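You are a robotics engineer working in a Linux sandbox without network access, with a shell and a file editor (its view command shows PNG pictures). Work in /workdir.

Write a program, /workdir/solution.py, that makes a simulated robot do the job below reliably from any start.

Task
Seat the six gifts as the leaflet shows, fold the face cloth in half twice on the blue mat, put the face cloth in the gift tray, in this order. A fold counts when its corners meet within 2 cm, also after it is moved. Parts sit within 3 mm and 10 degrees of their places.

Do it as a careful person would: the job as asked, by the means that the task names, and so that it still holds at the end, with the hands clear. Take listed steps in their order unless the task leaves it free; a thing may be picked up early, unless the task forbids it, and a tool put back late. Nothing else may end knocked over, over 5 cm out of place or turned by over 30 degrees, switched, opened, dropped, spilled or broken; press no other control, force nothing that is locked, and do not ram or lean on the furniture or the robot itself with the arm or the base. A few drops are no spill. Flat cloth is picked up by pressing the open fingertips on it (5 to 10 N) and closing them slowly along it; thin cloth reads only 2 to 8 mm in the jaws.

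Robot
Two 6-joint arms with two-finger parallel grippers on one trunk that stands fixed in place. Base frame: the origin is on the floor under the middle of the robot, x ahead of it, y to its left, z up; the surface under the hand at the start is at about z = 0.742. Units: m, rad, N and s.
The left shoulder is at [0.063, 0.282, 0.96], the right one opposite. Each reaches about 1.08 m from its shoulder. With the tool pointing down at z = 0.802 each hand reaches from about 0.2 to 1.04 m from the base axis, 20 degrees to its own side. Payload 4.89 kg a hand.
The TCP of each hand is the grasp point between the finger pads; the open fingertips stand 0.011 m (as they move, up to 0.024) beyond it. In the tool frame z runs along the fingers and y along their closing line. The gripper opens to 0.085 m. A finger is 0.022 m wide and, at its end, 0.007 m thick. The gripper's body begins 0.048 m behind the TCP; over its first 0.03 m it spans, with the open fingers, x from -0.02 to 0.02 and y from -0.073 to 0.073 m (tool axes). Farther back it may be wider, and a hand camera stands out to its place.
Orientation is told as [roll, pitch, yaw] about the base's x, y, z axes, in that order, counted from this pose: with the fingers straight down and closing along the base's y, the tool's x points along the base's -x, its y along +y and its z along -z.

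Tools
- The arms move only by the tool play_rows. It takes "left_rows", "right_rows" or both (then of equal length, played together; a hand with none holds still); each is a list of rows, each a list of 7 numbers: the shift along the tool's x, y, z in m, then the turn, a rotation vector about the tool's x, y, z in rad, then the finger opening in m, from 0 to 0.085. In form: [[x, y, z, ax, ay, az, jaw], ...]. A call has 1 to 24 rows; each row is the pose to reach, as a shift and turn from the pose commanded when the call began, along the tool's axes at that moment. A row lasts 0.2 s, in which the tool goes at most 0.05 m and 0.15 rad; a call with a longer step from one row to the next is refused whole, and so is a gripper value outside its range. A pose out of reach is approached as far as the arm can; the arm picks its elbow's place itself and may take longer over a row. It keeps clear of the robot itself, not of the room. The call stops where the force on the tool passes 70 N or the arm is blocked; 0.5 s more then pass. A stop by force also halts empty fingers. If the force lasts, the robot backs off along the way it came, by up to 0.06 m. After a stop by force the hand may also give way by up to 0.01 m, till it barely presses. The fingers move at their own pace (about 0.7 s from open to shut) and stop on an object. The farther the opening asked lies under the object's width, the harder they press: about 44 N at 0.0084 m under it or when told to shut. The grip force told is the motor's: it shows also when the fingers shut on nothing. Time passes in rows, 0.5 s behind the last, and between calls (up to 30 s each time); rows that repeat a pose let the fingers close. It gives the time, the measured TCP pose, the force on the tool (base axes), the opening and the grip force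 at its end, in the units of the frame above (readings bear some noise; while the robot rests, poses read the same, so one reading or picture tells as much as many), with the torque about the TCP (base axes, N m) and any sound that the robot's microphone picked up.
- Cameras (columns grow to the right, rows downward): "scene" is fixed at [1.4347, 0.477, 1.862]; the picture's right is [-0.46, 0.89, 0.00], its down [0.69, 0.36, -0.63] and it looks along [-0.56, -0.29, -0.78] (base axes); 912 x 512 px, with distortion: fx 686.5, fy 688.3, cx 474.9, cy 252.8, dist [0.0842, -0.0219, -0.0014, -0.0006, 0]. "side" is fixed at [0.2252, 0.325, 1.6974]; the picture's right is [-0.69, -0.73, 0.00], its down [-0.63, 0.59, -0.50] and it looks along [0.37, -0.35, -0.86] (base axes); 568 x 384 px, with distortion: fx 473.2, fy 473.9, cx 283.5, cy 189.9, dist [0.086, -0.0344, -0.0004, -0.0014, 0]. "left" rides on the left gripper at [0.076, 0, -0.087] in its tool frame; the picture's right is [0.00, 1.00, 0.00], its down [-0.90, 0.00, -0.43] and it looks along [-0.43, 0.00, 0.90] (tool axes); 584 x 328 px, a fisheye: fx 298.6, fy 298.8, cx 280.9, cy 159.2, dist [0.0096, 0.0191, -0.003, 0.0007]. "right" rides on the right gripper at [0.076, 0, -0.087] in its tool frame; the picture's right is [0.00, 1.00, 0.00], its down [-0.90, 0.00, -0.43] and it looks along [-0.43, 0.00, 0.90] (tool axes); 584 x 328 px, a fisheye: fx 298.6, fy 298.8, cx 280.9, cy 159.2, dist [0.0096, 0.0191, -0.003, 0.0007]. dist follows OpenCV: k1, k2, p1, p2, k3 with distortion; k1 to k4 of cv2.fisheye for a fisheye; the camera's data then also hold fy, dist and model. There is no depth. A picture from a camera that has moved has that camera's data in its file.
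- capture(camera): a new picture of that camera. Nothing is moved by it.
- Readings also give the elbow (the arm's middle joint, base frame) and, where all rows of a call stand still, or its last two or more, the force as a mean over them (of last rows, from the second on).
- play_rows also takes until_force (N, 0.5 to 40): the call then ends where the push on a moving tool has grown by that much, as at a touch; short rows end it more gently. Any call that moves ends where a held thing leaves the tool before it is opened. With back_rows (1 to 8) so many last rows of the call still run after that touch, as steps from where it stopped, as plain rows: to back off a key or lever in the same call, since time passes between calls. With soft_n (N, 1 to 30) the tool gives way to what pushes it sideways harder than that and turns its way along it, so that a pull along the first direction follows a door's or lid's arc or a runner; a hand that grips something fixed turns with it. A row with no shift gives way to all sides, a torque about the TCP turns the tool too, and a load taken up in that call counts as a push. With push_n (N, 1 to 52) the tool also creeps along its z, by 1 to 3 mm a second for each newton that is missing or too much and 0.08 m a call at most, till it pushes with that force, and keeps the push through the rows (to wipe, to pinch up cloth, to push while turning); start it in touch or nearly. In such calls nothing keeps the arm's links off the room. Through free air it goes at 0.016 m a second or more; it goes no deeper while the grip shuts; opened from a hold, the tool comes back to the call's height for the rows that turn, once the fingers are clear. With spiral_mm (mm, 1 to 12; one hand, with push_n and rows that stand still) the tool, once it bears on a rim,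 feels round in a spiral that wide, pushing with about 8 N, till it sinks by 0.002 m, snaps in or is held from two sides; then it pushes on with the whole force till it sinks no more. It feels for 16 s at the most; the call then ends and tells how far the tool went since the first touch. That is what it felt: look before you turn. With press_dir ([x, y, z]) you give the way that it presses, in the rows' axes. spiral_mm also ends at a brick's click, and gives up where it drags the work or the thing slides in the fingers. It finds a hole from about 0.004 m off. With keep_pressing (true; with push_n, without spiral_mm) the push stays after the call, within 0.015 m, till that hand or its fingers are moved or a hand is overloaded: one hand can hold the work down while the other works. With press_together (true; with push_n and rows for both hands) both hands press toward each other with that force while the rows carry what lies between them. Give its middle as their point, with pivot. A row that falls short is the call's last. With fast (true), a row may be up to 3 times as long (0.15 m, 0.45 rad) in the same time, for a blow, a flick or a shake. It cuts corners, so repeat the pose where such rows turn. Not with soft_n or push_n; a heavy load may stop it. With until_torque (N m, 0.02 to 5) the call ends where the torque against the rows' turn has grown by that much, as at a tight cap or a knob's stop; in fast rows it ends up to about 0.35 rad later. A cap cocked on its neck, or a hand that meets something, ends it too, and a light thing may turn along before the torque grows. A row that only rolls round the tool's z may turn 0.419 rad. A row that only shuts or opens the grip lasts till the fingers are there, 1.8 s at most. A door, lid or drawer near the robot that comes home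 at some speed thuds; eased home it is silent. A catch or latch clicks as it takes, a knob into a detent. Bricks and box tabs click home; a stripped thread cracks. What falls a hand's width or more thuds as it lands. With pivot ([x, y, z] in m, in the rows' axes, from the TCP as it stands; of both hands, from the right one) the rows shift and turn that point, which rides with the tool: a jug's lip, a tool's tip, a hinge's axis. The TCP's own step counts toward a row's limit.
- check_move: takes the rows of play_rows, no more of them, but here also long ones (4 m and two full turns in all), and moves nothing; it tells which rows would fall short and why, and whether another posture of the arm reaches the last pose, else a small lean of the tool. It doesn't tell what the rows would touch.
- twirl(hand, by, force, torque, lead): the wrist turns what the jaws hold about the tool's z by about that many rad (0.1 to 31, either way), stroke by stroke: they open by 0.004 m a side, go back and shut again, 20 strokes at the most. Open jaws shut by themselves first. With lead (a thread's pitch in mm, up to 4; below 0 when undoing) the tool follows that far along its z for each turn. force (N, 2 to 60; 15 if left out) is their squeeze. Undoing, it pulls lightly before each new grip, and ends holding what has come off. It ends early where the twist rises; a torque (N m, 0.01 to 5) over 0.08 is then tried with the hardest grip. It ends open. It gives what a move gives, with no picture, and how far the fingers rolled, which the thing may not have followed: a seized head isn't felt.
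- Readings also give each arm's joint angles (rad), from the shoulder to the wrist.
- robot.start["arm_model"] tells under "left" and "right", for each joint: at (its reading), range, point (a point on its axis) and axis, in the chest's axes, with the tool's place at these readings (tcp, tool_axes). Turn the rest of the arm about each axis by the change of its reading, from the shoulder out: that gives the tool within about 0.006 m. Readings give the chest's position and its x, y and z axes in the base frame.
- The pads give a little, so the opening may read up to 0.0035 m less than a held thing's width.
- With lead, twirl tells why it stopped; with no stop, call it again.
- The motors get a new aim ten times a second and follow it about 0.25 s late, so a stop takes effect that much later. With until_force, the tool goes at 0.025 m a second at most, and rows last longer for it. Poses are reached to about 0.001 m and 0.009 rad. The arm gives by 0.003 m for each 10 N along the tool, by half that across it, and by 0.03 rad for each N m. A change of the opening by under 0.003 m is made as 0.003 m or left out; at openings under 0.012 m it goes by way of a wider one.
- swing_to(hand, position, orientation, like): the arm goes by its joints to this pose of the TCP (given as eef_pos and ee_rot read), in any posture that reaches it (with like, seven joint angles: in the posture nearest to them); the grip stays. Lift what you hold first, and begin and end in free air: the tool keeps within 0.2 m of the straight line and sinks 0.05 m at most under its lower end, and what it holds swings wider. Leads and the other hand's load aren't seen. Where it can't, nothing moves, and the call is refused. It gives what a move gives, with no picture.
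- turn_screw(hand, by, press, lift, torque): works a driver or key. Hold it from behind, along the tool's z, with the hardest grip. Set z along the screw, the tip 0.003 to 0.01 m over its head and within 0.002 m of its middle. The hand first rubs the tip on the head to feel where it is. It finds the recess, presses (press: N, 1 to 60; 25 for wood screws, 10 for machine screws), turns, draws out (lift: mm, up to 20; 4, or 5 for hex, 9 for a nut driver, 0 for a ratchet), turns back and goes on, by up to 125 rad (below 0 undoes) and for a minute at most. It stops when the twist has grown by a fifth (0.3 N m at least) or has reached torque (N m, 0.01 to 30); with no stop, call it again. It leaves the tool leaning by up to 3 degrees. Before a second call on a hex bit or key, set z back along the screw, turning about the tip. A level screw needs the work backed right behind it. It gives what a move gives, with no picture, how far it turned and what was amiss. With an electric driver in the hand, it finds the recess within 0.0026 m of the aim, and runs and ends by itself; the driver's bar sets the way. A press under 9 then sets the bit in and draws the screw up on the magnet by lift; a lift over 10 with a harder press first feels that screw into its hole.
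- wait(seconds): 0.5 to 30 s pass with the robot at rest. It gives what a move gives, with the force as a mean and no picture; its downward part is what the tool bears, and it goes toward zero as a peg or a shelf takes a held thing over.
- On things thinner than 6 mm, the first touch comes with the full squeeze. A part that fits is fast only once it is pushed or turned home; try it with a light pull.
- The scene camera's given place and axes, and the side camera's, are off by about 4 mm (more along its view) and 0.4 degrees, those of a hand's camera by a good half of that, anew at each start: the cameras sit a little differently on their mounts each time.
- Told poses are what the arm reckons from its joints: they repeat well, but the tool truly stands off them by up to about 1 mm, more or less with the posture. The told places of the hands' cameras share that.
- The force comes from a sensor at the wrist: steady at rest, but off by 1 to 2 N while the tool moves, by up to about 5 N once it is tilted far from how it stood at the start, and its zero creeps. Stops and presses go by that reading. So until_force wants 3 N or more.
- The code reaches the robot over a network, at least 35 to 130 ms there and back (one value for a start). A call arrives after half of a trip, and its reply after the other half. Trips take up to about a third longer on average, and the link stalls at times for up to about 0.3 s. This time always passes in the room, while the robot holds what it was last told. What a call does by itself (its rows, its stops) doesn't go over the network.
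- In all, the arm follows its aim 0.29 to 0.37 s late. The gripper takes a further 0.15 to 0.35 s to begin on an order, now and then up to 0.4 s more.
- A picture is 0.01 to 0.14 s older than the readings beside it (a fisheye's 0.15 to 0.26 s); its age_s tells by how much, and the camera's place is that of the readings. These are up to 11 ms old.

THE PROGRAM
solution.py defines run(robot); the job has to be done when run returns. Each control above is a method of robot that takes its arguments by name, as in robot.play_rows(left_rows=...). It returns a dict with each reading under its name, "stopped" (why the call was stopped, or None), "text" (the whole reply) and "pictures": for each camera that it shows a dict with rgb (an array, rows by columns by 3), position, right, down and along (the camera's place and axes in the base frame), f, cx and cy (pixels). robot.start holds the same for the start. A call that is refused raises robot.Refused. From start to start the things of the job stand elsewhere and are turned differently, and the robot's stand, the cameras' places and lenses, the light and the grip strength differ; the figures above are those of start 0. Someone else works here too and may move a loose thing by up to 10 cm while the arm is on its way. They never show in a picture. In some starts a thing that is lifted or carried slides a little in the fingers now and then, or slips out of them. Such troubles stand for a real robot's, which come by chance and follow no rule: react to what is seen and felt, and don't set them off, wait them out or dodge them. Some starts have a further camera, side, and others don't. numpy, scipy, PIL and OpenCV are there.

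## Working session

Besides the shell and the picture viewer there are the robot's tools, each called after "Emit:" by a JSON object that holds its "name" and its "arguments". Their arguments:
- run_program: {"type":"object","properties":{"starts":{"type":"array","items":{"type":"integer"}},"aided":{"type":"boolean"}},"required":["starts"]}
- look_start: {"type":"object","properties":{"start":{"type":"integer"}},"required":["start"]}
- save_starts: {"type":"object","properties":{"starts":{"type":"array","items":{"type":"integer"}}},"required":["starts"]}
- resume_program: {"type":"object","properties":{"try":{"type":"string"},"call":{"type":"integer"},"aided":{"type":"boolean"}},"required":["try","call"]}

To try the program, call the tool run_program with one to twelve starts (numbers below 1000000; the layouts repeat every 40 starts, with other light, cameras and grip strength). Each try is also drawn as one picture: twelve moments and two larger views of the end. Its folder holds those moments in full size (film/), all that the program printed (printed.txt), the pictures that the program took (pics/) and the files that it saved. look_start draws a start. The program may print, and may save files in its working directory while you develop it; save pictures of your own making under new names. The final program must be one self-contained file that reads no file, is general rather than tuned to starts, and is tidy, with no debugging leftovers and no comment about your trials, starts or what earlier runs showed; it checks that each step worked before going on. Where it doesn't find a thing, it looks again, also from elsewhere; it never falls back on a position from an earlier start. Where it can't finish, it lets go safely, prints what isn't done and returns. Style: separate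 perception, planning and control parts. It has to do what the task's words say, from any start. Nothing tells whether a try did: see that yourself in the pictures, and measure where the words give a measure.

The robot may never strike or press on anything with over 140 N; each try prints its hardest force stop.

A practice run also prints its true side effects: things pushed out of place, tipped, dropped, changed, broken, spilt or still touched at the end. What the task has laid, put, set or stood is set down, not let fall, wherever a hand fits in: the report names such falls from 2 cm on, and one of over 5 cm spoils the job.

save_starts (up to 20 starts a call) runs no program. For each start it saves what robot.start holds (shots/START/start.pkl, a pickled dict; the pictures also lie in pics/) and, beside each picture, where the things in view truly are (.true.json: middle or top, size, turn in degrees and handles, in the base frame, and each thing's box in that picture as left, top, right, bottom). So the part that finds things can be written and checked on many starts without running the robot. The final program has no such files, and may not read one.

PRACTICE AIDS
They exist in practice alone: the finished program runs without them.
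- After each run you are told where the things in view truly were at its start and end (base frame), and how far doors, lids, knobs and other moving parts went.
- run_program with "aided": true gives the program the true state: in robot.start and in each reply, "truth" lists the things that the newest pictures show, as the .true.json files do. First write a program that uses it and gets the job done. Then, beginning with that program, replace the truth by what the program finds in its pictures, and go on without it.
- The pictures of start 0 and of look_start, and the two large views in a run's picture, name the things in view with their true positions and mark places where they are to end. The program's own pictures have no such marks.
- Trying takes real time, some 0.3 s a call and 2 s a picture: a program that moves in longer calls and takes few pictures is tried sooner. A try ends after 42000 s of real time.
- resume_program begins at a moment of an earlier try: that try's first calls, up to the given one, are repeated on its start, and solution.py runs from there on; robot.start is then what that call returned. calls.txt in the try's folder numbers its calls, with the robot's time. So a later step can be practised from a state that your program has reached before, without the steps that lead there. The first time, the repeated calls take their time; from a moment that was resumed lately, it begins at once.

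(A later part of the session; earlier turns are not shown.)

```bash
cd /workdir && cat src/00_head.py src/10_geometry.py src/20_see.py
```

```text
"""Pack the face care gift tray: seat six gifts, fold the face cloth twice, lay it in the tray.

The file has five parts: the things of the job, geometry, perception, planning and control.
Lengths are in metres, angles in radians, and a flat pose is (x, y, yaw) in the base frame.
"""
import itertools
import time
from collections import namedtuple

import cv2
import numpy as np
from scipy import ndimage
from scipy.optimize import least_squares
from scipy.spatial.transform import Rotation

# ======================================================================================
# The things of the job
# ======================================================================================

HANDS = ("left", "right")
TABLE = 0.742
MAT = np.array([0.744, 0.456])

# The leaflet is an A3 sheet on a stand that leans back from the mat.
LEAFLET_WIDTH, LEAFLET_DEPTH, LEAFLET_HEIGHT = 0.42, 0.14, 0.263

# In the tray's frame y points from the insert to the compartment for the cloth.
TRAY = np.array([0.21, 0.29])
TRAY_RIM = TABLE + 0.035
TRAY_FLOOR = TABLE + 0.004
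INSERT_TOP = TABLE + 0.034
POCKET_FLOOR = TABLE + 0.024
INSERT = (-0.1014, 0.1014, -0.1416, -0.0356)
COMPARTMENT = (-0.099, 0.099, -0.033, 0.139)

# period: the turn after which a gift looks the same again (0 for a round one).
# pocket: its place in the tray's frame, as the leaflet shows it.
# bands: the colours of its top along its length, as (colour, width, from, to).
Gift = namedtuple("Gift", "name width length height period pocket bands")
GIFTS = (
    Gift("face cream jar", 0.048, 0.048, 0.036, 0, (-0.0698, -0.0885),
         (("silver", 0.048, -0.024, 0.024),)),
    Gift("serum bottle", 0.028, 0.075, 0.024, 2 * np.pi, (-0.0154, -0.0885),
         (("yellow", 0.023, 0.017, 0.0375), ("white", 0.023, -0.0295, 0.0078))),
    Gift("eye cream pot", 0.034, 0.034, 0.029, 0, (0.0318, -0.0635),
         (("green", 0.034, -0.017, 0.017),)),
    Gift("lip balm pot", 0.028, 0.028, 0.028, 0, (0.0318, -0.1145),
         (("red", 0.028, -0.014, 0.014),)),
    Gift("honey soap", 0.030, 0.040, 0.025, np.pi, (0.0770, -0.0633),
         (("yellow", 0.03, 0.0083, 0.02), ("white", 0.03, -0.0083, 0.0083),
          ("yellow", 0.03, -0.02, -0.0083))),
    Gift("sea salt soap", 0.030, 0.040, 0.025, np.pi, (0.0770, -0.1137),
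         (("azure", 0.03, 0.0083, 0.02), ("white", 0.03, -0.0083, 0.0083),
          ("azure", 0.03, -0.02, -0.0083))),
)
# Where a gift is: its flat pose and the height that it stands on.
Spot = namedtuple("Spot", "pose foot")

CLOTH = 0.25
LAYER = 0.006


class Unfinished(Exception):
    """A step of the job could not be done."""


# ======================================================================================
# Geometry
# ======================================================================================

UP = np.array([0.0, 0.0, 1.0])


def norm(v):
    return np.sqrt(np.square(v).sum(-1))


def unit(v):
    v = np.asarray(v, float)
    return v / np.maximum(norm(v), 1e-12)[..., None]


def wrap(angle, period=2 * np.pi):
    return (angle + period / 2) % period - period / 2


def heading(v):
    return np.arctan2(v[1], v[0])


def direction(angle):
    return np.stack([np.cos(angle), np.sin(angle)], -1)


def leftward(v):
    return np.stack([-v[..., 1], v[..., 0]], -1)


def turned(points, angle):
    c, s = np.cos(angle), np.sin(angle)
    return np.asarray(points, float) @ np.array([[c, s], [-s, c]])


def to_world(pose, points):
    return turned(points, pose[2]) + pose[:2]


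def to_local(pose, points):
    return turned(np.asarray(points, float)[..., :2] - pose[:2], -pose[2])


def at_height(points, z=0.0):
    points = np.asarray(points, float)[..., :2]
    return np.concatenate([points, np.broadcast_to(z, points.shape[:-1])[..., None]], -1)


def box(x0, x1, y0, y1):
    """The corners of a rectangle, counterclockwise."""
    return np.array([[x0, y0], [x1, y0], [x1, y1], [x0, y1]])


def centred_box(size):
    return box(-size[0] / 2, size[0] / 2, -size[1] / 2, size[1] / 2)


def disc(diameter):
    return direction(np.linspace(0, 2 * np.pi, 48, endpoint=False)) * diameter / 2


def box_distance(pose, size, points):
    """How far points lie outside a rectangle; below zero inside it."""
    over = np.abs(to_local(pose, points)) - np.asarray(size) / 2
    return norm(np.maximum(over, 0)) + np.minimum(over.max(-1), 0)


def along_outline(polygon, spacing, trim=0.0):
    """Points on a counterclockwise polygon with their outward normals."""
    points, normals = [], []
    for a, b in zip(polygon, np.roll(polygon, -1, 0)):
        way, length = unit(b - a), norm(b - a) - 2 * trim
        count = max(1, int(round(length / spacing)))
        points += [a + way * (trim + length * (k + 0.5) / count) for k in range(count)]
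        normals += [-leftward(way)] * count
    return np.array(points), np.array(normals)


# ======================================================================================
# Perception
# ======================================================================================

# Chroma is (log red/green, log blue/green). Pictures are balanced so that the mat has this one.
MAT_CHROMA = np.array([-0.23, 0.19])

# Each colour: hue and its tolerance in degrees, least and most saturation, least and most
# log brightness over the mat's.
COLOURS = {
    "mat": (140, 25, 0.16, 0.45, -0.9, 0.4),
    "purple": (62, 22, 0.22, 0.9, -1.0, 1.0),
    "cream": (290, 45, 0.07, 0.35, -0.1, 2.0),
    "pink": (12, 24, 0.17, 0.75, -1.0, 2.0),
    "white": (0, 180, -1.0, 0.18, -0.1, 2.0),
    "silver": (0, 180, -1.0, 0.18, -0.3, 2.0),
    "green": (218, 28, 0.2, 3.0, -0.8, 2.0),
    "red": (4, 22, 0.5, 3.0, -1.0, 2.0),
    "yellow": (285, 25, 0.3, 3.0, -1.0, 2.0),
    "azure": (155, 18, 0.46, 3.0, -0.5, 2.0),
}

# Mixes of red, green and blue that are higher on a colour than on what may lie around it.
CONTRASTS = {
    "purple": (0, -1, 1), "silver": (0, 1, -1), "white": (0.25, 0, 0.25), "green": (-0.5, 1, -0.5),
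    "red": (0.5, -0.5, 0), "yellow": (0.25, 0.25, -0.5), "azure": (-0.7, 0.2, 0.5),
    "cream": (0.6, 0, -0.25),
}


class View:
    """A picture with its camera's model and its balanced colours."""

    def __init__(self, picture, balance=None, mount=None, opening=None):
        self.picture = picture
        self.origin = np.array(picture["position"], float)
        self.axes = np.array([picture[k] for k in ("right", "down", "along")], float)
        self.mount = np.zeros(6) if mount is None else mount
        self.rgb = np.asarray(picture["rgb"], np.float32)
        logs = np.log(cv2.GaussianBlur(self.rgb, (0, 0), 0.7) + 4)
        tone = np.dstack([logs[..., 0] - logs[..., 1], logs[..., 2] - logs[..., 1], logs.mean(-1)])
        self.balance = self._balance(tone, balance)
        self.tone = (tone - self.balance).astype(np.float32)
        self.clear = np.ones(tone.shape[:2], np.float32)
        if opening is not None:
            self._hide_fingers(opening)
        self._masks = {}

    @staticmethod
    def _balance(tone, earlier):
        pixels = tone[::3, ::3].reshape(-1, 3)
        centre = MAT_CHROMA
        for radius in (0.16, 0.1, 0.08):
            near = pixels[norm(pixels[:, :2] - centre[:2]) < radius]
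            if len(near) < 0.03 * len(pixels):
                return np.array([0.0, 0.0, 4.65]) if earlier is None else earlier
            centre = np.median(near, 0)
        return centre - [*MAT_CHROMA, 0.0]

    def _hide_fingers(self, opening):
        tool = self.axes.T @ CAMERA_AXES
        half, tip = opening / 2, finger_reach(opening)
        pad = [(x, y, z) for x in (-0.0125, 0.013) for y, z in (
            (half - 0.001, tip + 0.002), (half + 0.01, tip + 0.002), (half + 0.016, -0.02),
            (half - 0.001, -0.02))]
        link = [(x, y, z) for x in (-0.014, 0.016) for y, z in (
            (half, tip - 0.04), (half + 0.022, tip - 0.04), (0.072, -0.06), (0.012, -0.06))]
        for part, side in itertools.product((pad, link), (1, -1)):
            corners = self.origin + (np.array(part) * [1, side, 1] - CAMERA_PLACE) @ tool.T
            hull = cv2.convexHull(self.project(corners).astype(np.int32))
            cv2.fillConvexPoly(self.clear, hull, 0.0)

    def project(self, points, mount=None):
        """The pixels at which points of the base frame appear."""
        mount = self.mount if mount is None else mount
        seen = (np.asarray(points, float) - self.origin) @ self.axes.T - mount[:3]
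        x, y, z = np.moveaxis(seen + np.cross(seen, mount[3:]), -1, 0)
        lens = self.picture
        k = list(lens.get("dist", ())) + [0.0] * 5
        if lens.get("model") == "fisheye":
            off_axis = np.maximum(np.hypot(x, y), 1e-9)
            angle = np.minimum(np.arctan2(off_axis, z), 1.6)
            t = angle ** 2
            scale = angle * (1 + t * (k[0] + t * (k[1] + t * (k[2] + t * k[3])))) / off_axis
            u, v = x * scale, y * scale
        else:
            a, b = np.clip(np.stack([x, y]) / np.maximum(z, 1e-3), -3, 3)
            t = np.minimum(a * a + b * b, 2.0)
            scale = 1 + t * (k[0] + t * (k[1] + t * k[4]))
            u = a * scale + 2 * k[2] * a * b + k[3] * (t + 2 * a * a)
            v = b * scale + 2 * k[3] * a * b + k[2] * (t + 2 * b * b)
        return np.stack([lens["f"] * u + lens["cx"], lens.get("fy", lens["f"]) * v + lens["cy"]], -1)

    def mask(self, colour):
        """Where the picture has this colour; "seen" is all that the fingers leave clear."""
        if colour == "seen":
            return self.clear
        if colour not in self._masks:
            hue, spread, pale, vivid, dark, bright = COLOURS[colour]
            u, v, level = np.moveaxis(self.tone, -1, 0)
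            strength = np.hypot(u, v)
            match = ((np.abs(wrap(np.arctan2(v, u) - np.radians(hue))) <= np.radians(spread))
                     & (strength > pale) & (strength < vivid) & (level > dark) & (level < bright))
            if colour == "pink":  # in bright light its red is cut off, and only its blue tinge tells
                match |= (self.rgb[..., 0] > 243) & (self.rgb[..., 1] < 247) & (u > 0.02) & (v > 0.04)
            self._masks[colour] = self.clear * match
        return self._masks[colour]

    def contrast(self, colour):
        red, blue, level = self.balance
        gains = np.exp((red + blue) / 3 - level - np.array([red, 0.0, blue]))
        return self.rgb @ np.float32(gains * CONTRASTS[colour])


def sample(image, pixels):
    pixels = pixels.astype(np.float32)
    return cv2.remap(image, pixels[..., 0], pixels[..., 1], cv2.INTER_LINEAR)


class Chart:
    """A grid on a level plane, onto which pictures are drawn as if seen from straight above."""

    def __init__(self, pose, size, cell):
        self.pose, self.cell = np.asarray(pose, float), cell
        self.half = np.round(np.asarray(size) / 2 / cell).astype(int)
        columns, rows = (np.arange(2 * h + 1) for h in self.half)
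        self.points = self.place(np.stack(np.meshgrid(columns, rows), -1))

    def place(self, cells):
        return to_world(self.pose, (np.asarray(cells) - self.half) * self.cell)

    def cells(self, points):
        return to_local(self.pose, points) / self.cell + self.half

    def draw(self, view, colours, z):
        pixels = view.project(at_height(self.points, z))
        return {colour: sample(view.mask(colour), pixels) for colour in colours}

    def cover(self, layer, polygon, angle):
        """For each cell: the layer's sum under the polygon put there, as an area."""
        corners = turned(polygon, angle - self.pose[2]) / self.cell
        reach = np.ceil(np.abs(corners).max(0)).astype(int)
        fine = np.zeros(4 * (2 * reach[::-1] + 1), np.float32)
        cv2.fillConvexPoly(fine, np.round((corners + reach) * 4 + 1.5).astype(np.int32), 1.0)
        kernel = cv2.resize(fine, None, fx=0.25, fy=0.25, interpolation=cv2.INTER_AREA)
        kernel *= area(polygon) / kernel.sum()
        return cv2.filter2D(layer, -1, kernel, borderType=cv2.BORDER_CONSTANT)

    def best(self, score, angles):
        """The pose with the highest score, where score(angle) rates every cell."""
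        found = []
        for angle in angles:
            _, top, _, cell = cv2.minMaxLoc(score(angle))
            found.append((top, np.array([*self.place(cell), angle])))
        return max(found, key=lambda f: f[0])

    def search(self, score, period, step):
        if not period:
            return self.best(score, [0.0])
        _, pose = self.best(score, np.arange(0, period, step))
        return self.best(score, pose[2] + np.linspace(-0.8, 0.8, 9) * step)


def area(polygon):
    return cv2.contourArea(np.asarray(polygon, np.float32))


def find_mat(views):
    chart = Chart((0.75, 0.0, 0.0), (1.5, 2.0), 0.005)
    layers = [chart.draw(view, ("mat", "seen"), TABLE) for view in views]
    blue, seen = (np.max([layer[k] for layer in layers], 0) for k in ("mat", "seen"))
    votes = 1.6 * blue - 0.6 * seen
    score, pose = chart.search(lambda a: chart.cover(votes, centred_box(MAT), a), np.pi, 0.05)
    return pose if score > 0.3 * MAT.prod() else None


def find_tray(view, mat, earlier=None):
    """A score from 0 to 1 and the tray's rough pose, turned about as it was earlier."""
    chart = Chart(mat, MAT + 0.2, 0.003)
    layer = chart.draw(view, ("purple", "cream", "mat"), INSERT_TOP)
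    insert, compartment = box(*INSERT), box(*COMPARTMENT)

    def score(angle):
        if earlier is not None and np.cos(angle - earlier[2]) < 0:
            return np.zeros_like(layer["mat"])
        purple = chart.cover(layer["purple"] - layer["mat"], insert, angle) / area(insert)
        cream = chart.cover(layer["cream"] - layer["mat"], compartment, angle) / area(compartment)
        return purple * (0.75 + 0.25 * cream)

    return chart.search(score, 2 * np.pi, 0.1)


def leaflet_side(views, mat):
    """At which long side of the mat the leaflet stands: 1 for the mat's +y, or -1."""
    rim, outward = along_outline(box(-0.5, 0.5, 0, 1), 0.1)
    spots = np.stack([rim - 0.04 * outward, rim + 0.04 * outward])
    flat, z = spots * [LEAFLET_WIDTH, LEAFLET_DEPTH], TABLE + spots[..., 1] * LEAFLET_HEIGHT
    guesses = list(itertools.product((1, -1), np.arange(-0.2, 0.21, 0.015),
                                     np.arange(-0.01, 0.051, 0.01), np.arange(-0.09, 0.091, 0.03)))
    points = np.array([
        at_height(to_world(mat, side * to_world(np.array([x, MAT[1] / 2 + gap, twist]), flat)), z)
        for side, x, gap, twist in guesses])
    scores = np.zeros(len(guesses))
    for view in views:
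        pixels = view.project(points).reshape(len(guesses), -1, 2)
        paper = view.mask("white") * np.clip(view.tone[..., 2], 0, 0.6)
        bright, seen = (sample(image, pixels).reshape(len(guesses), 2, -1)
                        for image in (paper, view.clear))
        scores += (np.clip(bright[:, 0] - bright[:, 1], -0.2, 0.2) * seen.min(1)).mean(1)
    return guesses[scores.argmax()][0]


def top_outline(gift, margin=0.0):
    if not gift.period:
        return disc(gift.width + 2 * margin)
    return centred_box(np.array([gift.width, gift.length]) + 2 * margin)


def band_outline(gift, band):
    _, width, start, end = band
    return box(-width / 2, width / 2, start, end) if gift.period else disc(width)


def find_gift(view, gift, chart, foot, allowed):
    """Match the colours of the gift's top; gives a score from 0 to 1 and the pose."""
    own = {band[0] for band in gift.bands}
    layer = chart.draw(view, own | {"seen"}, foot + gift.height)
    alike = np.max([layer[colour] for colour in own] + [0.6 * (1 - layer["seen"])], 0)
    inner, outer = top_outline(gift, 0.003), top_outline(gift, 0.011)

    def score(angle):
        shares = [chart.cover(layer[band[0]], band_outline(gift, band), angle)
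                  / area(band_outline(gift, band)) for band in gift.bands]
        around = chart.cover(alike, outer, angle) - chart.cover(alike, inner, angle)
        inside = np.prod(np.clip(shares, 0, 1), 0) ** (1 / len(shares))
        return np.float32(allowed * inside * (1 - around / (area(outer) - area(inner))))

    return chart.search(score, gift.period, 0.2)


Edge = namedtuple("Edge", "points normals z colour")


def trace_edge(view, edge, pose, span):
    """Look for a modelled edge along its normals.

    Gives the pixels found, the normals in the picture, which points are in view and which of
    those show an edge.
    """
    steps = np.linspace(-span, span, 2 * int(span / 0.00025) + 1)
    lines = edge.points[:, None] + edge.normals[:, None] * steps[:, None]
    pixels = view.project(at_height(to_world(pose, lines), edge.z))
    fall = -ndimage.gaussian_filter1d(sample(view.contrast(edge.colour), pixels), 2.5, order=1)
    peak = np.clip(fall.argmax(1), 1, len(steps) - 2)
    rows = np.arange(len(peak))
    before, top, after = (fall[rows, peak + k] for k in (-1, 0, 1))
    across = (pixels[rows, peak + 1] - pixels[rows, peak - 1]) / 2
    fraction = np.clip((after - before) / np.maximum(2 * (2 * top - before - after), 1e-9), -1, 1)
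    in_view = sample(view.clear, pixels).min(1) > 0.99
    found = pixels[rows, peak] + fraction[:, None] * across
    return found, unit(across), in_view, in_view & (top > 0.012)


def fit_edges(shots, pose, spans, fit_mount=False):
    """Refine a pose, and if asked the camera's mount, so that modelled edges meet those seen.

    shots are pairs of a view and an edge. Gives the pose, the mount, and for each shot how many
    points agree with the fit and how many are in view.
    """
    guess = np.concatenate([pose, shots[0][0].mount])
    doubt = np.array([0.02, 0.02, 0.3] + [0.0015] * 3 + [0.002] * 3)[:9 if fit_mount else 3]
    change = np.zeros(len(doubt))

    def state(change):
        return guess + np.pad(change * doubt, (0, 9 - len(doubt)))

    def misses(change):
        q = state(change)
        return [((view.project(at_height(to_world(q, edge.points), edge.z), q[3:]) - found)
                 * across).sum(1)[shown]
                for (view, edge), (found, across, _, shown) in zip(shots, traces)]

    def costs(change):
        miss, scale = np.concatenate(misses(change)), span / 0.0025
        return np.concatenate([np.sign(miss) * scale * np.log1p((miss / scale) ** 2) ** 0.5, change])

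    for span in spans:
        for view, _ in shots:
            view.mount = state(change)[3:]
        traces = [trace_edge(view, edge, state(change), span) for view, edge in shots]
        change = least_squares(costs, change, max_nfev=30).x
    counts = [((np.abs(miss) < 1.3).sum(), trace[2].sum())
              for miss, trace in zip(misses(change), traces)]
    return state(change)[:3], state(change)[3:], np.array(counts)


def tray_shots(view, tray):
    """The insert's outline (its inner side's foot, if that shows) and the tray's far rims."""
    camera, shots = to_local(tray, view.origin), []
    for outline, colour, top in ((box(*INSERT), "purple", INSERT_TOP),
                                 (centred_box(TRAY), "cream", TRAY_RIM)):
        points, normals = along_outline(outline, 0.004, 0.004)
        facing = ((camera - points) * normals).sum(1) > 0
        for outward in ((0, -1), (1, 0), (0, 1), (-1, 0)):
            side = (normals @ outward > 0.5) & ~(facing & (colour == "cream"))
            z = TRAY_FLOOR if outward == (0, 1) and facing[side].any() else top
            shots.append((view, Edge(points[side], normals[side], z, colour)))
    return [(view, edge) for view, edge in shots if len(edge.points)]


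def measure_tray(view, tray):
    """The tray's exact pose from a close view, or None if it is not about where it was."""
    shots = tray_shots(view, tray)
    pose, _, counts = fit_edges(shots, tray, (0.008, 0.004, 0.002))
    ends = np.array([abs(edge.normals[0, 0]) > 0.5 for _, edge in shots])
    chart = Chart(pose, (0.4, 0.5), 0.003)
    purple = chart.draw(view, ["purple"], INSERT_TOP)["purple"]
    x, y = np.moveaxis(to_local(pose, chart.points), -1, 0)
    stray = (np.abs(x) > INSERT[1] + 0.006) | (y < INSERT[2] - 0.006) | (y > INSERT[3] + 0.025)
    agrees = all(agreeing >= max(10, 0.35 * in_view)
                 for agreeing, in_view in (counts[ends].sum(0), counts[~ends].sum(0)))
    return pose if agrees and purple[stray].sum() < 0.1 * purple.sum() else None


def gift_edges(gift, pose, foot, camera):
    """The edges of a gift's top, less those whose side shows behind them."""
    edges, top = [], foot + gift.height
    for band in gift.bands:
        points, normals = along_outline(band_outline(gift, band), 0.0015, 0.002 * bool(gift.period))
        slant = ((to_local(pose, camera) - points) * normals).sum(1) / (camera[2] - top)
        inner = box_distance(np.zeros(3), (gift.width, gift.length), points + 0.002 * normals) < 0
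        keep = (slant < 0.05) | (inner & bool(gift.period))
        edges.append(Edge(points[keep], normals[keep], top, band[0]))
    return edges


def measure_gift(view, gift, spot):
    """The gift's exact spot from a close view, or None if its top does not show there."""
    edges = gift_edges(gift, spot.pose, spot.foot, view.origin)
    pose, _, counts = fit_edges([(view, edge) for edge in edges], spot.pose, (0.005, 0.003, 0.002))
    agreeing, in_view = counts.sum(0)
    return Spot(pose, spot.foot) if agreeing > max(10, 0.45 * in_view) else None


def sits_in(views, gift, pocket):
    """Whether a gift is down in its pocket; views from two sides also tell its height."""
    chart = Chart(pocket.pose, (0.13, 0.13), 0.001)
    rows, offsets = [(0, 0, 0.05)], [0.0]
    for view in views:
        score, pose = find_gift(view, gift, chart, pocket.foot,
                                norm(chart.points - pocket.pose[:2]) < 0.015)
        spot = measure_gift(view, gift, Spot(pose, pocket.foot)) if score > 0.3 else None
        if spot is None:
            continue
        if gift.period and abs(wrap(spot.pose[2] - pocket.pose[2], gift.period)) > np.radians(8):
            return False
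        ray = at_height(spot.pose, pocket.foot + gift.height) - view.origin
        rows += [(1, 0, -ray[0] / ray[2]), (0, 1, -ray[1] / ray[2])]
        offsets += list(spot.pose[:2] - pocket.pose[:2])
    miss = np.linalg.lstsq(np.array(rows), np.array(offsets), rcond=None)[0]
    return len(rows) > 1 and norm(miss[:2]) < 0.0027 and miss[2] < 0.004


def spot_gift(view, gift, chart, tray):
    """The likeliest spot of a gift on the table, in the compartment or on the insert."""
    x, y = np.moveaxis(to_local(tray, chart.points), -1, 0)
    raised = (np.abs(x) < TRAY[0] / 2) & (y > -TRAY[1] / 2) & (y < INSERT[3])
    found = [(*find_gift(view, gift, chart, foot, allowed), foot)
             for foot, allowed in ((TABLE, ~raised), (INSERT_TOP - 0.004, raised)) if allowed.any()]
    score, pose, foot = max(found, key=lambda f: f[0])
    if box_distance(tray, TRAY, pose) < 0:
        foot = max(foot, TRAY_FLOOR)
    return score, Spot(pose, foot)
```

```bash
cd /workdir && cat src/25_see_cloth.py src/40_plan.py
```

```text
# A corner of the cloth's outline: where it is, the heading into the cloth, its angle, and from
# 0 to 1 how much it looks like one of the cloth's own rather than the end of a crease.
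Corner = namedtuple("Corner", "point inward angle own")


def cloth_outline(view, mat, z=TABLE + 0.004):
    """The cloth's outline, counterclockwise in steps of 1 mm, and whether all of it is in view."""
    chart = Chart(mat, MAT + 0.36, 0.0015)
    layer = chart.draw(view, ("pink", "seen"), z)
    pink = cv2.GaussianBlur(layer["pink"], (0, 0), 1.0) > 0.5
    labels, count = ndimage.label(pink)
    near = box_distance(mat, MAT, chart.points) < 0
    sizes = np.bincount(labels[near & pink], minlength=count + 1) * chart.cell ** 2
    if sizes.max() < 0.001:
        return None, False
    blob = np.uint8(labels == sizes.argmax())
    whole = layer["seen"][cv2.dilate(blob, np.ones((7, 7), np.uint8)) > 0].min() > 0.5
    contour = max(cv2.findContours(blob, cv2.RETR_EXTERNAL, cv2.CHAIN_APPROX_NONE)[0], key=len)
    ring = ndimage.gaussian_filter1d(chart.place(contour[::-1, 0]), 1.2, axis=0, mode="wrap")
    ring = np.vstack([ring, ring[:1]])
    way = np.concatenate([[0], np.cumsum(norm(np.diff(ring, axis=0)))])
    return np.stack([np.interp(np.arange(0, way[-1], 0.001), way, c) for c in ring.T], 1), whole


def outline_corners(view, outline, z=TABLE + 0.004):
    """The outline's convex corners, each where the straight bits on its two sides meet."""
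    back, ahead = (unit(np.roll(outline, k, 0) - outline) for k in (18, -18))
    angles = np.arctan2((leftward(ahead) * back).sum(1), (ahead * back).sum(1)) % (2 * np.pi)
    shade = np.log(cv2.GaussianBlur(view.rgb[..., 1], (0, 0), 0.8) + 4)
    corners = []
    for k in np.nonzero((angles == ndimage.minimum_filter1d(angles, 31, mode="wrap")) & (angles < 2.3))[0]:
        a, b = (outline[(k + side * np.arange(6, 34)) % len(outline)] for side in (-1, 1))
        ways = [unit(bit[14:].mean(0) - bit[:14].mean(0)) for bit in (a, b)]
        run = np.linalg.lstsq(np.stack([ways[0], -ways[1]], 1), b.mean(0) - a.mean(0), rcond=None)[0][0]
        point, inward = a.mean(0) + run * ways[0], heading(ways[0] + ways[1])
        angle, blunt = np.arccos(np.clip(ways[0] @ ways[1], -1, 1)), norm(outline - point).min()
        point = point if blunt < 0.006 else outline[k]
        fan = np.linspace(0, 0.035, 12)[:, None, None] * direction(inward + angle * np.linspace(-0.4, 0.4, 9))
        uneven = np.ptp(sample(shade, view.project(at_height(point + 0.011 * direction(inward) + fan, z))))
        flaws = ((angle - np.pi / 2) / 0.3, max(0.0, blunt - 0.002) / 0.002, max(0.0, uneven - 0.1) / 0.15)
        FEAT.append((np.degrees(angle),blunt*1000,uneven))
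        corners.append(Corner(point, inward, angle, 1 / (1 + np.square(flaws).sum())))
    return corners
FEAT=[]

def flat_square(outline):
    """The four corners, counterclockwise, if the cloth lies spread out; else None."""
    quads = [np.array([corner.point for corner in four])
             for four in itertools.combinations(outline_corners(outline), 4)]
    if not quads:
        return None
    quad = max(quads, key=area)
    sides, diagonals = norm(quad - np.roll(quad, 1, 0)), norm(quad[:2] - quad[2:])
    spread = (np.abs(sides - CLOTH).max() < 0.012 and np.ptp(diagonals) < 0.022
              and area(outline) > 0.93 * CLOTH ** 2)
    return quad if spread else None


def lies_as_before(view, outline, point):
    """Whether, around a point, a close view shows cloth just where the outline has it."""
    chart = Chart((*point[:2], 0.0), (0.2, 0.2), 0.002)
    layer = chart.draw(view, ("pink", "seen"), TABLE + 0.004)
    inside = cv2.fillPoly(np.zeros(layer["pink"].shape, np.uint8), [np.int32(chart.cells(outline) + 0.5)], 1)
    depth = np.maximum(ndimage.distance_transform_edt(inside), ndimage.distance_transform_edt(1 - inside))
    wrong = (depth * chart.cell > 0.016) & (layer["seen"] > 0.5) & ((layer["pink"] > 0.5) != inside)
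    return wrong.sum() * chart.cell ** 2 < 0.0015


# ======================================================================================
# Planning
# ======================================================================================

# A pose of a tool: the TCP's position, the tool's axes as columns, and the finger opening.
Pose = namedtuple("Pose", "position axes opening")

OPEN = 0.085
CAMERA_PLACE = np.array([0.076, 0.0, -0.087])
CAMERA_AXES = np.array([[0.0, 1.0, 0.0], [-0.9024, 0.0, -0.431], [-0.431, 0.0, 0.9024]])
SIDE = {"left": 1, "right": -1}
ARM_BASE = {hand: np.array([0.06, 0.42 * side, 0.96]) for hand, side in SIDE.items()}
UPPER_ARM, FOREARM, WRIST_OFFSET, WRIST_LINK, TOOL_LENGTH = 0.425, 0.392, 0.134, 0.1, 0.242
ROLL_LIMIT = 2.98

Posture = namedtuple("Posture", "slack roll centres radii")


def finger_reach(opening):
    """How far the fingertips stand beyond the TCP."""
    return np.sqrt(0.057 ** 2 - (opening / 2 - 0.0063) ** 2) - 0.033


def tool_axes(yaw, pitch=0.0, roll=0.0):
    """Unturned, the fingers point down, close along y and have the camera on their -x side."""
    return Rotation.from_euler("xyz", [roll, pitch, yaw]).as_matrix() * [-1, 1, -1]


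def leaned(axes, toward, angle):
    """The same tool with its wrist tipped toward a level direction."""
    return Rotation.from_rotvec([-toward[1] * angle, toward[0] * angle, 0]).as_matrix() @ axes


def tips_at(point, axes, opening):
    """The pose that has the middle between the fingertips at a point."""
    return Pose(np.asarray(point) - finger_reach(opening) * axes[:, 2], axes, opening)


def tips(pose):
    return pose.position + finger_reach(pose.opening) * pose.axes[:, 2]


def shifted(pose, shift):
    return pose._replace(position=pose.position + shift)


def camera_on(target, distance, yaw, pitch, raised):
    """The pose that shows a target in the hand's picture, raised by an angle over its middle."""
    axes, ray = tool_axes(yaw, pitch), np.cos(raised) * CAMERA_AXES[2] - np.sin(raised) * CAMERA_AXES[1]
    return Pose(target - axes @ (CAMERA_PLACE + distance * ray), axes, OPEN)


def rest_pose(hand):
    return Pose(np.array([0.42, 0.42 * SIDE[hand], 1.2]), tool_axes(0.0), OPEN)


def cross(a, b):
    return np.array([a[1] * b[2] - a[2] * b[1], a[2] * b[0] - a[0] * b[2], a[0] * b[1] - a[1] * b[0]])


def wrist_frame(hand, position, along):
    """The wrist's centre, the normal of the arm's plane and the last link before the tool."""
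    centre = position - TOOL_LENGTH * along
    out = centre - ARM_BASE[hand]
    swing = heading(out) + SIDE[hand] * np.arcsin(min(1.0, WRIST_OFFSET / norm(out[:2])))
    normal = np.array([-np.sin(swing), np.cos(swing), 0.0])
    return centre, normal, unit(cross(along, normal))


def wrist_span(hand, pose):
    centre, normal, link = wrist_frame(hand, pose.position, pose.axes[:, 2])
    return norm(centre - WRIST_LINK * link + SIDE[hand] * WRIST_OFFSET * normal - ARM_BASE[hand])


def posture(hand, pose):
    """The arm's spare reach, its wrist roll, and balls that cover it from fingers to elbow."""
    x, z = pose.axes[:, 0], pose.axes[:, 2]
    centre, normal, link = wrist_frame(hand, pose.position, z)
    bend = centre - WRIST_LINK * link
    wrist = bend + SIDE[hand] * WRIST_OFFSET * normal
    span, way = norm(wrist - ARM_BASE[hand]), unit(wrist - ARM_BASE[hand])
    ahead = np.clip((UPPER_ARM ** 2 - FOREARM ** 2 + span ** 2) / (2 * span), 0, UPPER_ARM)
    elbow = ARM_BASE[hand] + ahead * way + np.sqrt(UPPER_ARM ** 2 - ahead ** 2) * cross(way, normal)
    finger, knuckle = pose.opening / 2 + 0.005, 0.04 + pose.opening / 8
    gripper = np.array([[0, finger, 0.005], [0, -finger, 0.005], [0, knuckle, -0.065],
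                        [0, -knuckle, -0.065], [0.085, 0, -0.105], [0, 0, -0.11], [0, 0, -0.175]])
    centres = np.vstack([pose.position + gripper @ pose.axes.T, centre, bend, (bend + wrist) / 2,
                         np.linspace(wrist, elbow, 8)])
    radii = np.array([0.013, 0.013, 0.026, 0.026, 0.035, 0.045, 0.045, 0.058, 0.058, 0.045, 0.058]
                     + [0.045] * 6 + [0.07])
    roll = np.arctan2(cross(link, x) @ z, -link @ x)
    return Posture(min(UPPER_ARM + FOREARM - span, span - 0.17), roll, centres, radii)


def sweep(hand, start, goal, share):
    """A pose on the straight way between two, with the wrist rolling within its range."""
    rolls = [posture(hand, pose).roll for pose in (start, goal)]
    poses = []
    for t in share:
        position = start.position + t * (goal.position - start.position)
        z = unit((1 - t) * start.axes[:, 2] + t * goal.axes[:, 2])
        link, roll = wrist_frame(hand, position, z)[2], rolls[0] + t * (rolls[1] - rolls[0])
        x = np.sin(roll) * cross(z, link) - np.cos(roll) * link
        poses.append(Pose(position, np.stack([x, cross(z, x), z], 1), goal.opening))
    return poses


def turn_between(a, b):
    return np.arccos(np.clip((np.trace(a.axes.T @ b.axes) - 1) / 2, -1, 1))


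def arm_gap(a, b):
    return (norm(a.centres[:, None] - b.centres) - a.radii[:, None] - b.radii).min()


class Bench:
    """What is known of the things on the table."""

    def __init__(self):
        self.mat = self.tray = None
        self.leaflet_sides = (1, -1)
        self.loose = {}
        self.seated = set()
        self.cloth = np.zeros((0, 2))

    def pocket(self, gift):
        return Spot(np.array([*to_world(self.tray, gift.pocket), self.tray[2]]), POCKET_FLOOR)

    def things(self, points, but=None):
        """For each thing on the mat: how far the points are from it, and the height of its top."""
        found = [(box_distance(self.tray, TRAY, points), TRAY_RIM)]
        for gift, spot in {**self.loose, **{g: self.pocket(g) for g in self.seated}}.items():
            if gift is not but:
                found.append((box_distance(spot.pose, (gift.width, gift.length), points)
                              if gift.period else norm(points - spot.pose[:2]) - gift.width / 2,
                              spot.foot + gift.height))
        if len(self.cloth):
            found.append((norm(points[:, None] - self.cloth).min(1) + 0.005, TABLE + 0.06))
        return found

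    def room(self, arm):
        """How far an arm stays from the leaflet's side of the mat and, fingers aside, the table."""
        gaps = [(arm.centres[2:, 2] - arm.radii[2:]).min() - TABLE + 0.02]
        slope = unit([LEAFLET_DEPTH, LEAFLET_HEIGHT])
        for side in self.leaflet_sides:
            out = side * to_local(self.mat, arm.centres)[:, 1] - MAT[1] / 2
            from_top = np.stack([out - LEAFLET_DEPTH, arm.centres[:, 2] - TABLE - LEAFLET_HEIGHT], 1)
            distance = np.where(from_top[:, 0] > 0, from_top[:, 1], np.where(
                from_top @ slope > 0, norm(from_top), from_top @ leftward(slope)))
            gaps.append((distance - arm.radii).min())
        return min(gaps)

    def tray_room(self, arm):
        """How far an arm stays from the tray with the gifts in it."""
        insert = np.array([*to_world(self.tray, box(*INSERT).mean(0)), self.tray[2]])
        return min((np.hypot(np.maximum(box_distance(pose, size, arm.centres), 0),
                             np.maximum(arm.centres[:, 2] - top, 0)) - arm.radii).min()
                   for pose, size, top in ((self.tray, TRAY, TRAY_RIM),
                                           (insert, np.ptp(box(*INSERT), axis=0), TABLE + 0.062)))

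    def margin(self, hand, pose, other=None):
        """The least of spare reach, spare wrist roll and spare room; a pose is good above zero."""
        arm = posture(hand, pose)
        spare = [arm.slack - 0.008, 0.1 * (ROLL_LIMIT - abs(arm.roll)), self.room(arm) - 0.015]
        return min(spare + ([arm_gap(arm, other) - 0.02] if other else []))

    def route(self, hand, start, goal, other):
        """Poses that lead through free air to the goal: straight, or else by a detour."""
        def least(way):
            return min(self.margin(hand, pose, other) for a, b in zip([start] + way, way)
                       for pose in sweep(hand, a, b, np.linspace(0.1, 1, 10)))

        def drawn_in(pose, z, pull, aside):
            shift = pull * unit((ARM_BASE[hand] - pose.position)[:2]) + (0, aside * SIDE[hand])
            position = at_height(pose.position[:2] + shift, max(z, pose.position[2]))
            return Pose(position, pose.axes, goal.opening)

        needed = min(0.0, self.margin(hand, start, other), self.margin(hand, goal, other)) - 0.002
        ways = [[goal]]
        for aside, z, pull in itertools.product((0.0, 0.2), (0.95, 1.08, 1.15), (0.0, 0.08, 0.16)):
            first, last = (drawn_in(pose, z, pull, aside) for pose in (start, goal))
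            ways += [[first, goal], [last, goal], [first, last, goal]]
        return next((way for way in ways if least(way) > needed), None)


def best_choice(choices, rate):
    rated = [(rate(choice), k) for k, choice in enumerate(choices)]
    return choices[max(rated)[1]] if rated and np.isfinite(max(rated)[0]) else None


def plan_look(bench, hands, target, distance, yaws, raised, now):
    """A hand and its pose to look at a point from as straight above as its reach allows."""
    def rate(choice):
        hand, pose, pitch = choice
        if bench.margin(hand, pose) < 0.005:
            return -np.inf
        travel = norm(pose.position - now[hand].position) + 0.05 * turn_between(pose, now[hand])
        return pitch - 0.5 * travel

    choices = [(hand, camera_on(target, distance, yaw, pitch, raised), pitch) for hand in hands
               for yaw in yaws for pitch in (0.15, 0.0, -0.15, -0.3, -0.5)]
    choice = best_choice(choices, rate)
    return choice and choice[:2]


Transfer = namedtuple("Transfer", "hand yaw pitch turn spread")
HOVER = 0.085


def gift_grasp(gift, spot, yaw, pitch):
    """The tool's pose on a gift; yaw is counted from the gift's own."""
    depth = min(gift.height - 0.013, 0.018) - 0.008 * abs(np.sin(pitch))
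    width = gift.width if abs(np.sin(yaw)) > 0.7 else gift.length
    return tips_at(at_height(spot.pose, spot.foot + gift.height - depth),
                   tool_axes(spot.pose[2] + yaw, pitch), width)


def finger_room(bench, gift, grasp):
    """How much room the fingers have beside a gift that they hold."""
    spots = [(x, side * (grasp.opening / 2 + 0.009), 0) for x in (-0.012, 0, 0.012) for side in (1, -1)]
    points = (tips(grasp) + np.array(spots) @ grasp.axes.T)[:, :2]
    things = bench.things(points, but=gift)
    things[0] = (np.abs(things[0][0]), TRAY_RIM - 0.004)
    return min([0.02] + [gaps.min() for gaps, top in things if top > tips(grasp)[2]])


def plan_transfer(bench, gift, spot, goal, now, favoured):
    """How to take a gift from its spot to the goal with one hand, or None if no hand can."""
    quarters = np.pi / 2 * np.arange(4)
    turns = np.arange(0, 2 * np.pi, gift.period or np.pi / 6)
    yaws = quarters if gift.period else turns
    choices = []
    for pitches in ((0.0,), (-0.2, 0.2), (-0.4, 0.4), (-0.6,)):
        for hand, pitch in itertools.product(HANDS, pitches):
            def rate(place, yaw):
                grasp = gift_grasp(gift, place, yaw, pitch)
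                margin = min(bench.margin(hand, shifted(grasp, UP * z)) for z in (0, HOVER))
                return grasp, margin, finger_room(bench, gift, grasp)

            ends = [(yaw, *rate(goal, yaw)) for yaw in quarters]
            for yaw in yaws:
                grasp, margin, room = rate(spot, yaw)
                for end_yaw, end, end_margin, end_room in ends:
                    turn = end_yaw - yaw
                    if min(margin, end_margin) < 0 or np.abs(wrap(turns - turn)).min() > 0.01:
                        continue
                    if end_room < 0.002 or room < -0.002 or grasp.opening > OPEN - 0.008:
                        continue
                    score = (20 * min(margin, end_margin, 0.02) + 100 * min(room, 0.012)
                             + 60 * min(end_room, 0.008) - 30 * grasp.opening + (hand in favoured)
                             - 0.1 * (turn_between(now[hand], grasp) + turn_between(grasp, end)))
                    spread = np.clip(2 * room - 0.004, 0.008, 0.02)
                    choices.append((score, Transfer(hand, yaw, pitch, turn, spread)))
        if choices:
            return max(choices)[1]
    return None


def plan_staging(bench, gift, spot, now, favoured):
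    """A free spot on the mat to which a gift can be taken, and from there to its pocket."""
    points = Chart(bench.mat, MAT - 0.1, 0.04).points.reshape(-1, 2)
    free = np.min([gaps for gaps, _ in bench.things(points, but=gift)], 0) > gift.length / 2 + 0.03
    stretch = np.max([norm(points - ARM_BASE[hand][:2]) for hand in HANDS], 0)
    for point in points[free][np.argsort(stretch[free])][:24:3]:
        for turn in (0.0, 0.8, -0.8, 1.6, -1.6):
            stage = Spot(np.array([*point, spot.pose[2] + turn]), TABLE)
            if (plan_transfer(bench, gift, spot, stage, now, favoured)
                    and plan_transfer(bench, gift, stage, bench.pocket(gift), now, favoured)):
                return stage
    return None


def carry_way(bench, gift, hand, start, end, hang):
    """A way to above the end pose that keeps the gift's foot, hang below the TCP, just clear."""
    way = sweep(hand, start, end, np.linspace(0, 1, 2 + int(norm(end.position - start.position) / 0.03)))
    points = np.array([tips(pose)[:2] for pose in way])
    tops = np.max([np.where(gaps < gift.length / 2 + 0.045, top, TABLE)
                   for gaps, top in bench.things(points, but=gift)], 0)
    heights = np.maximum.accumulate(np.maximum(tops + 0.014 + hang, start.position[2]))
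    return [Pose(at_height(pose.position, z), pose.axes, start.opening) for pose, z in zip(way, heights)]
```

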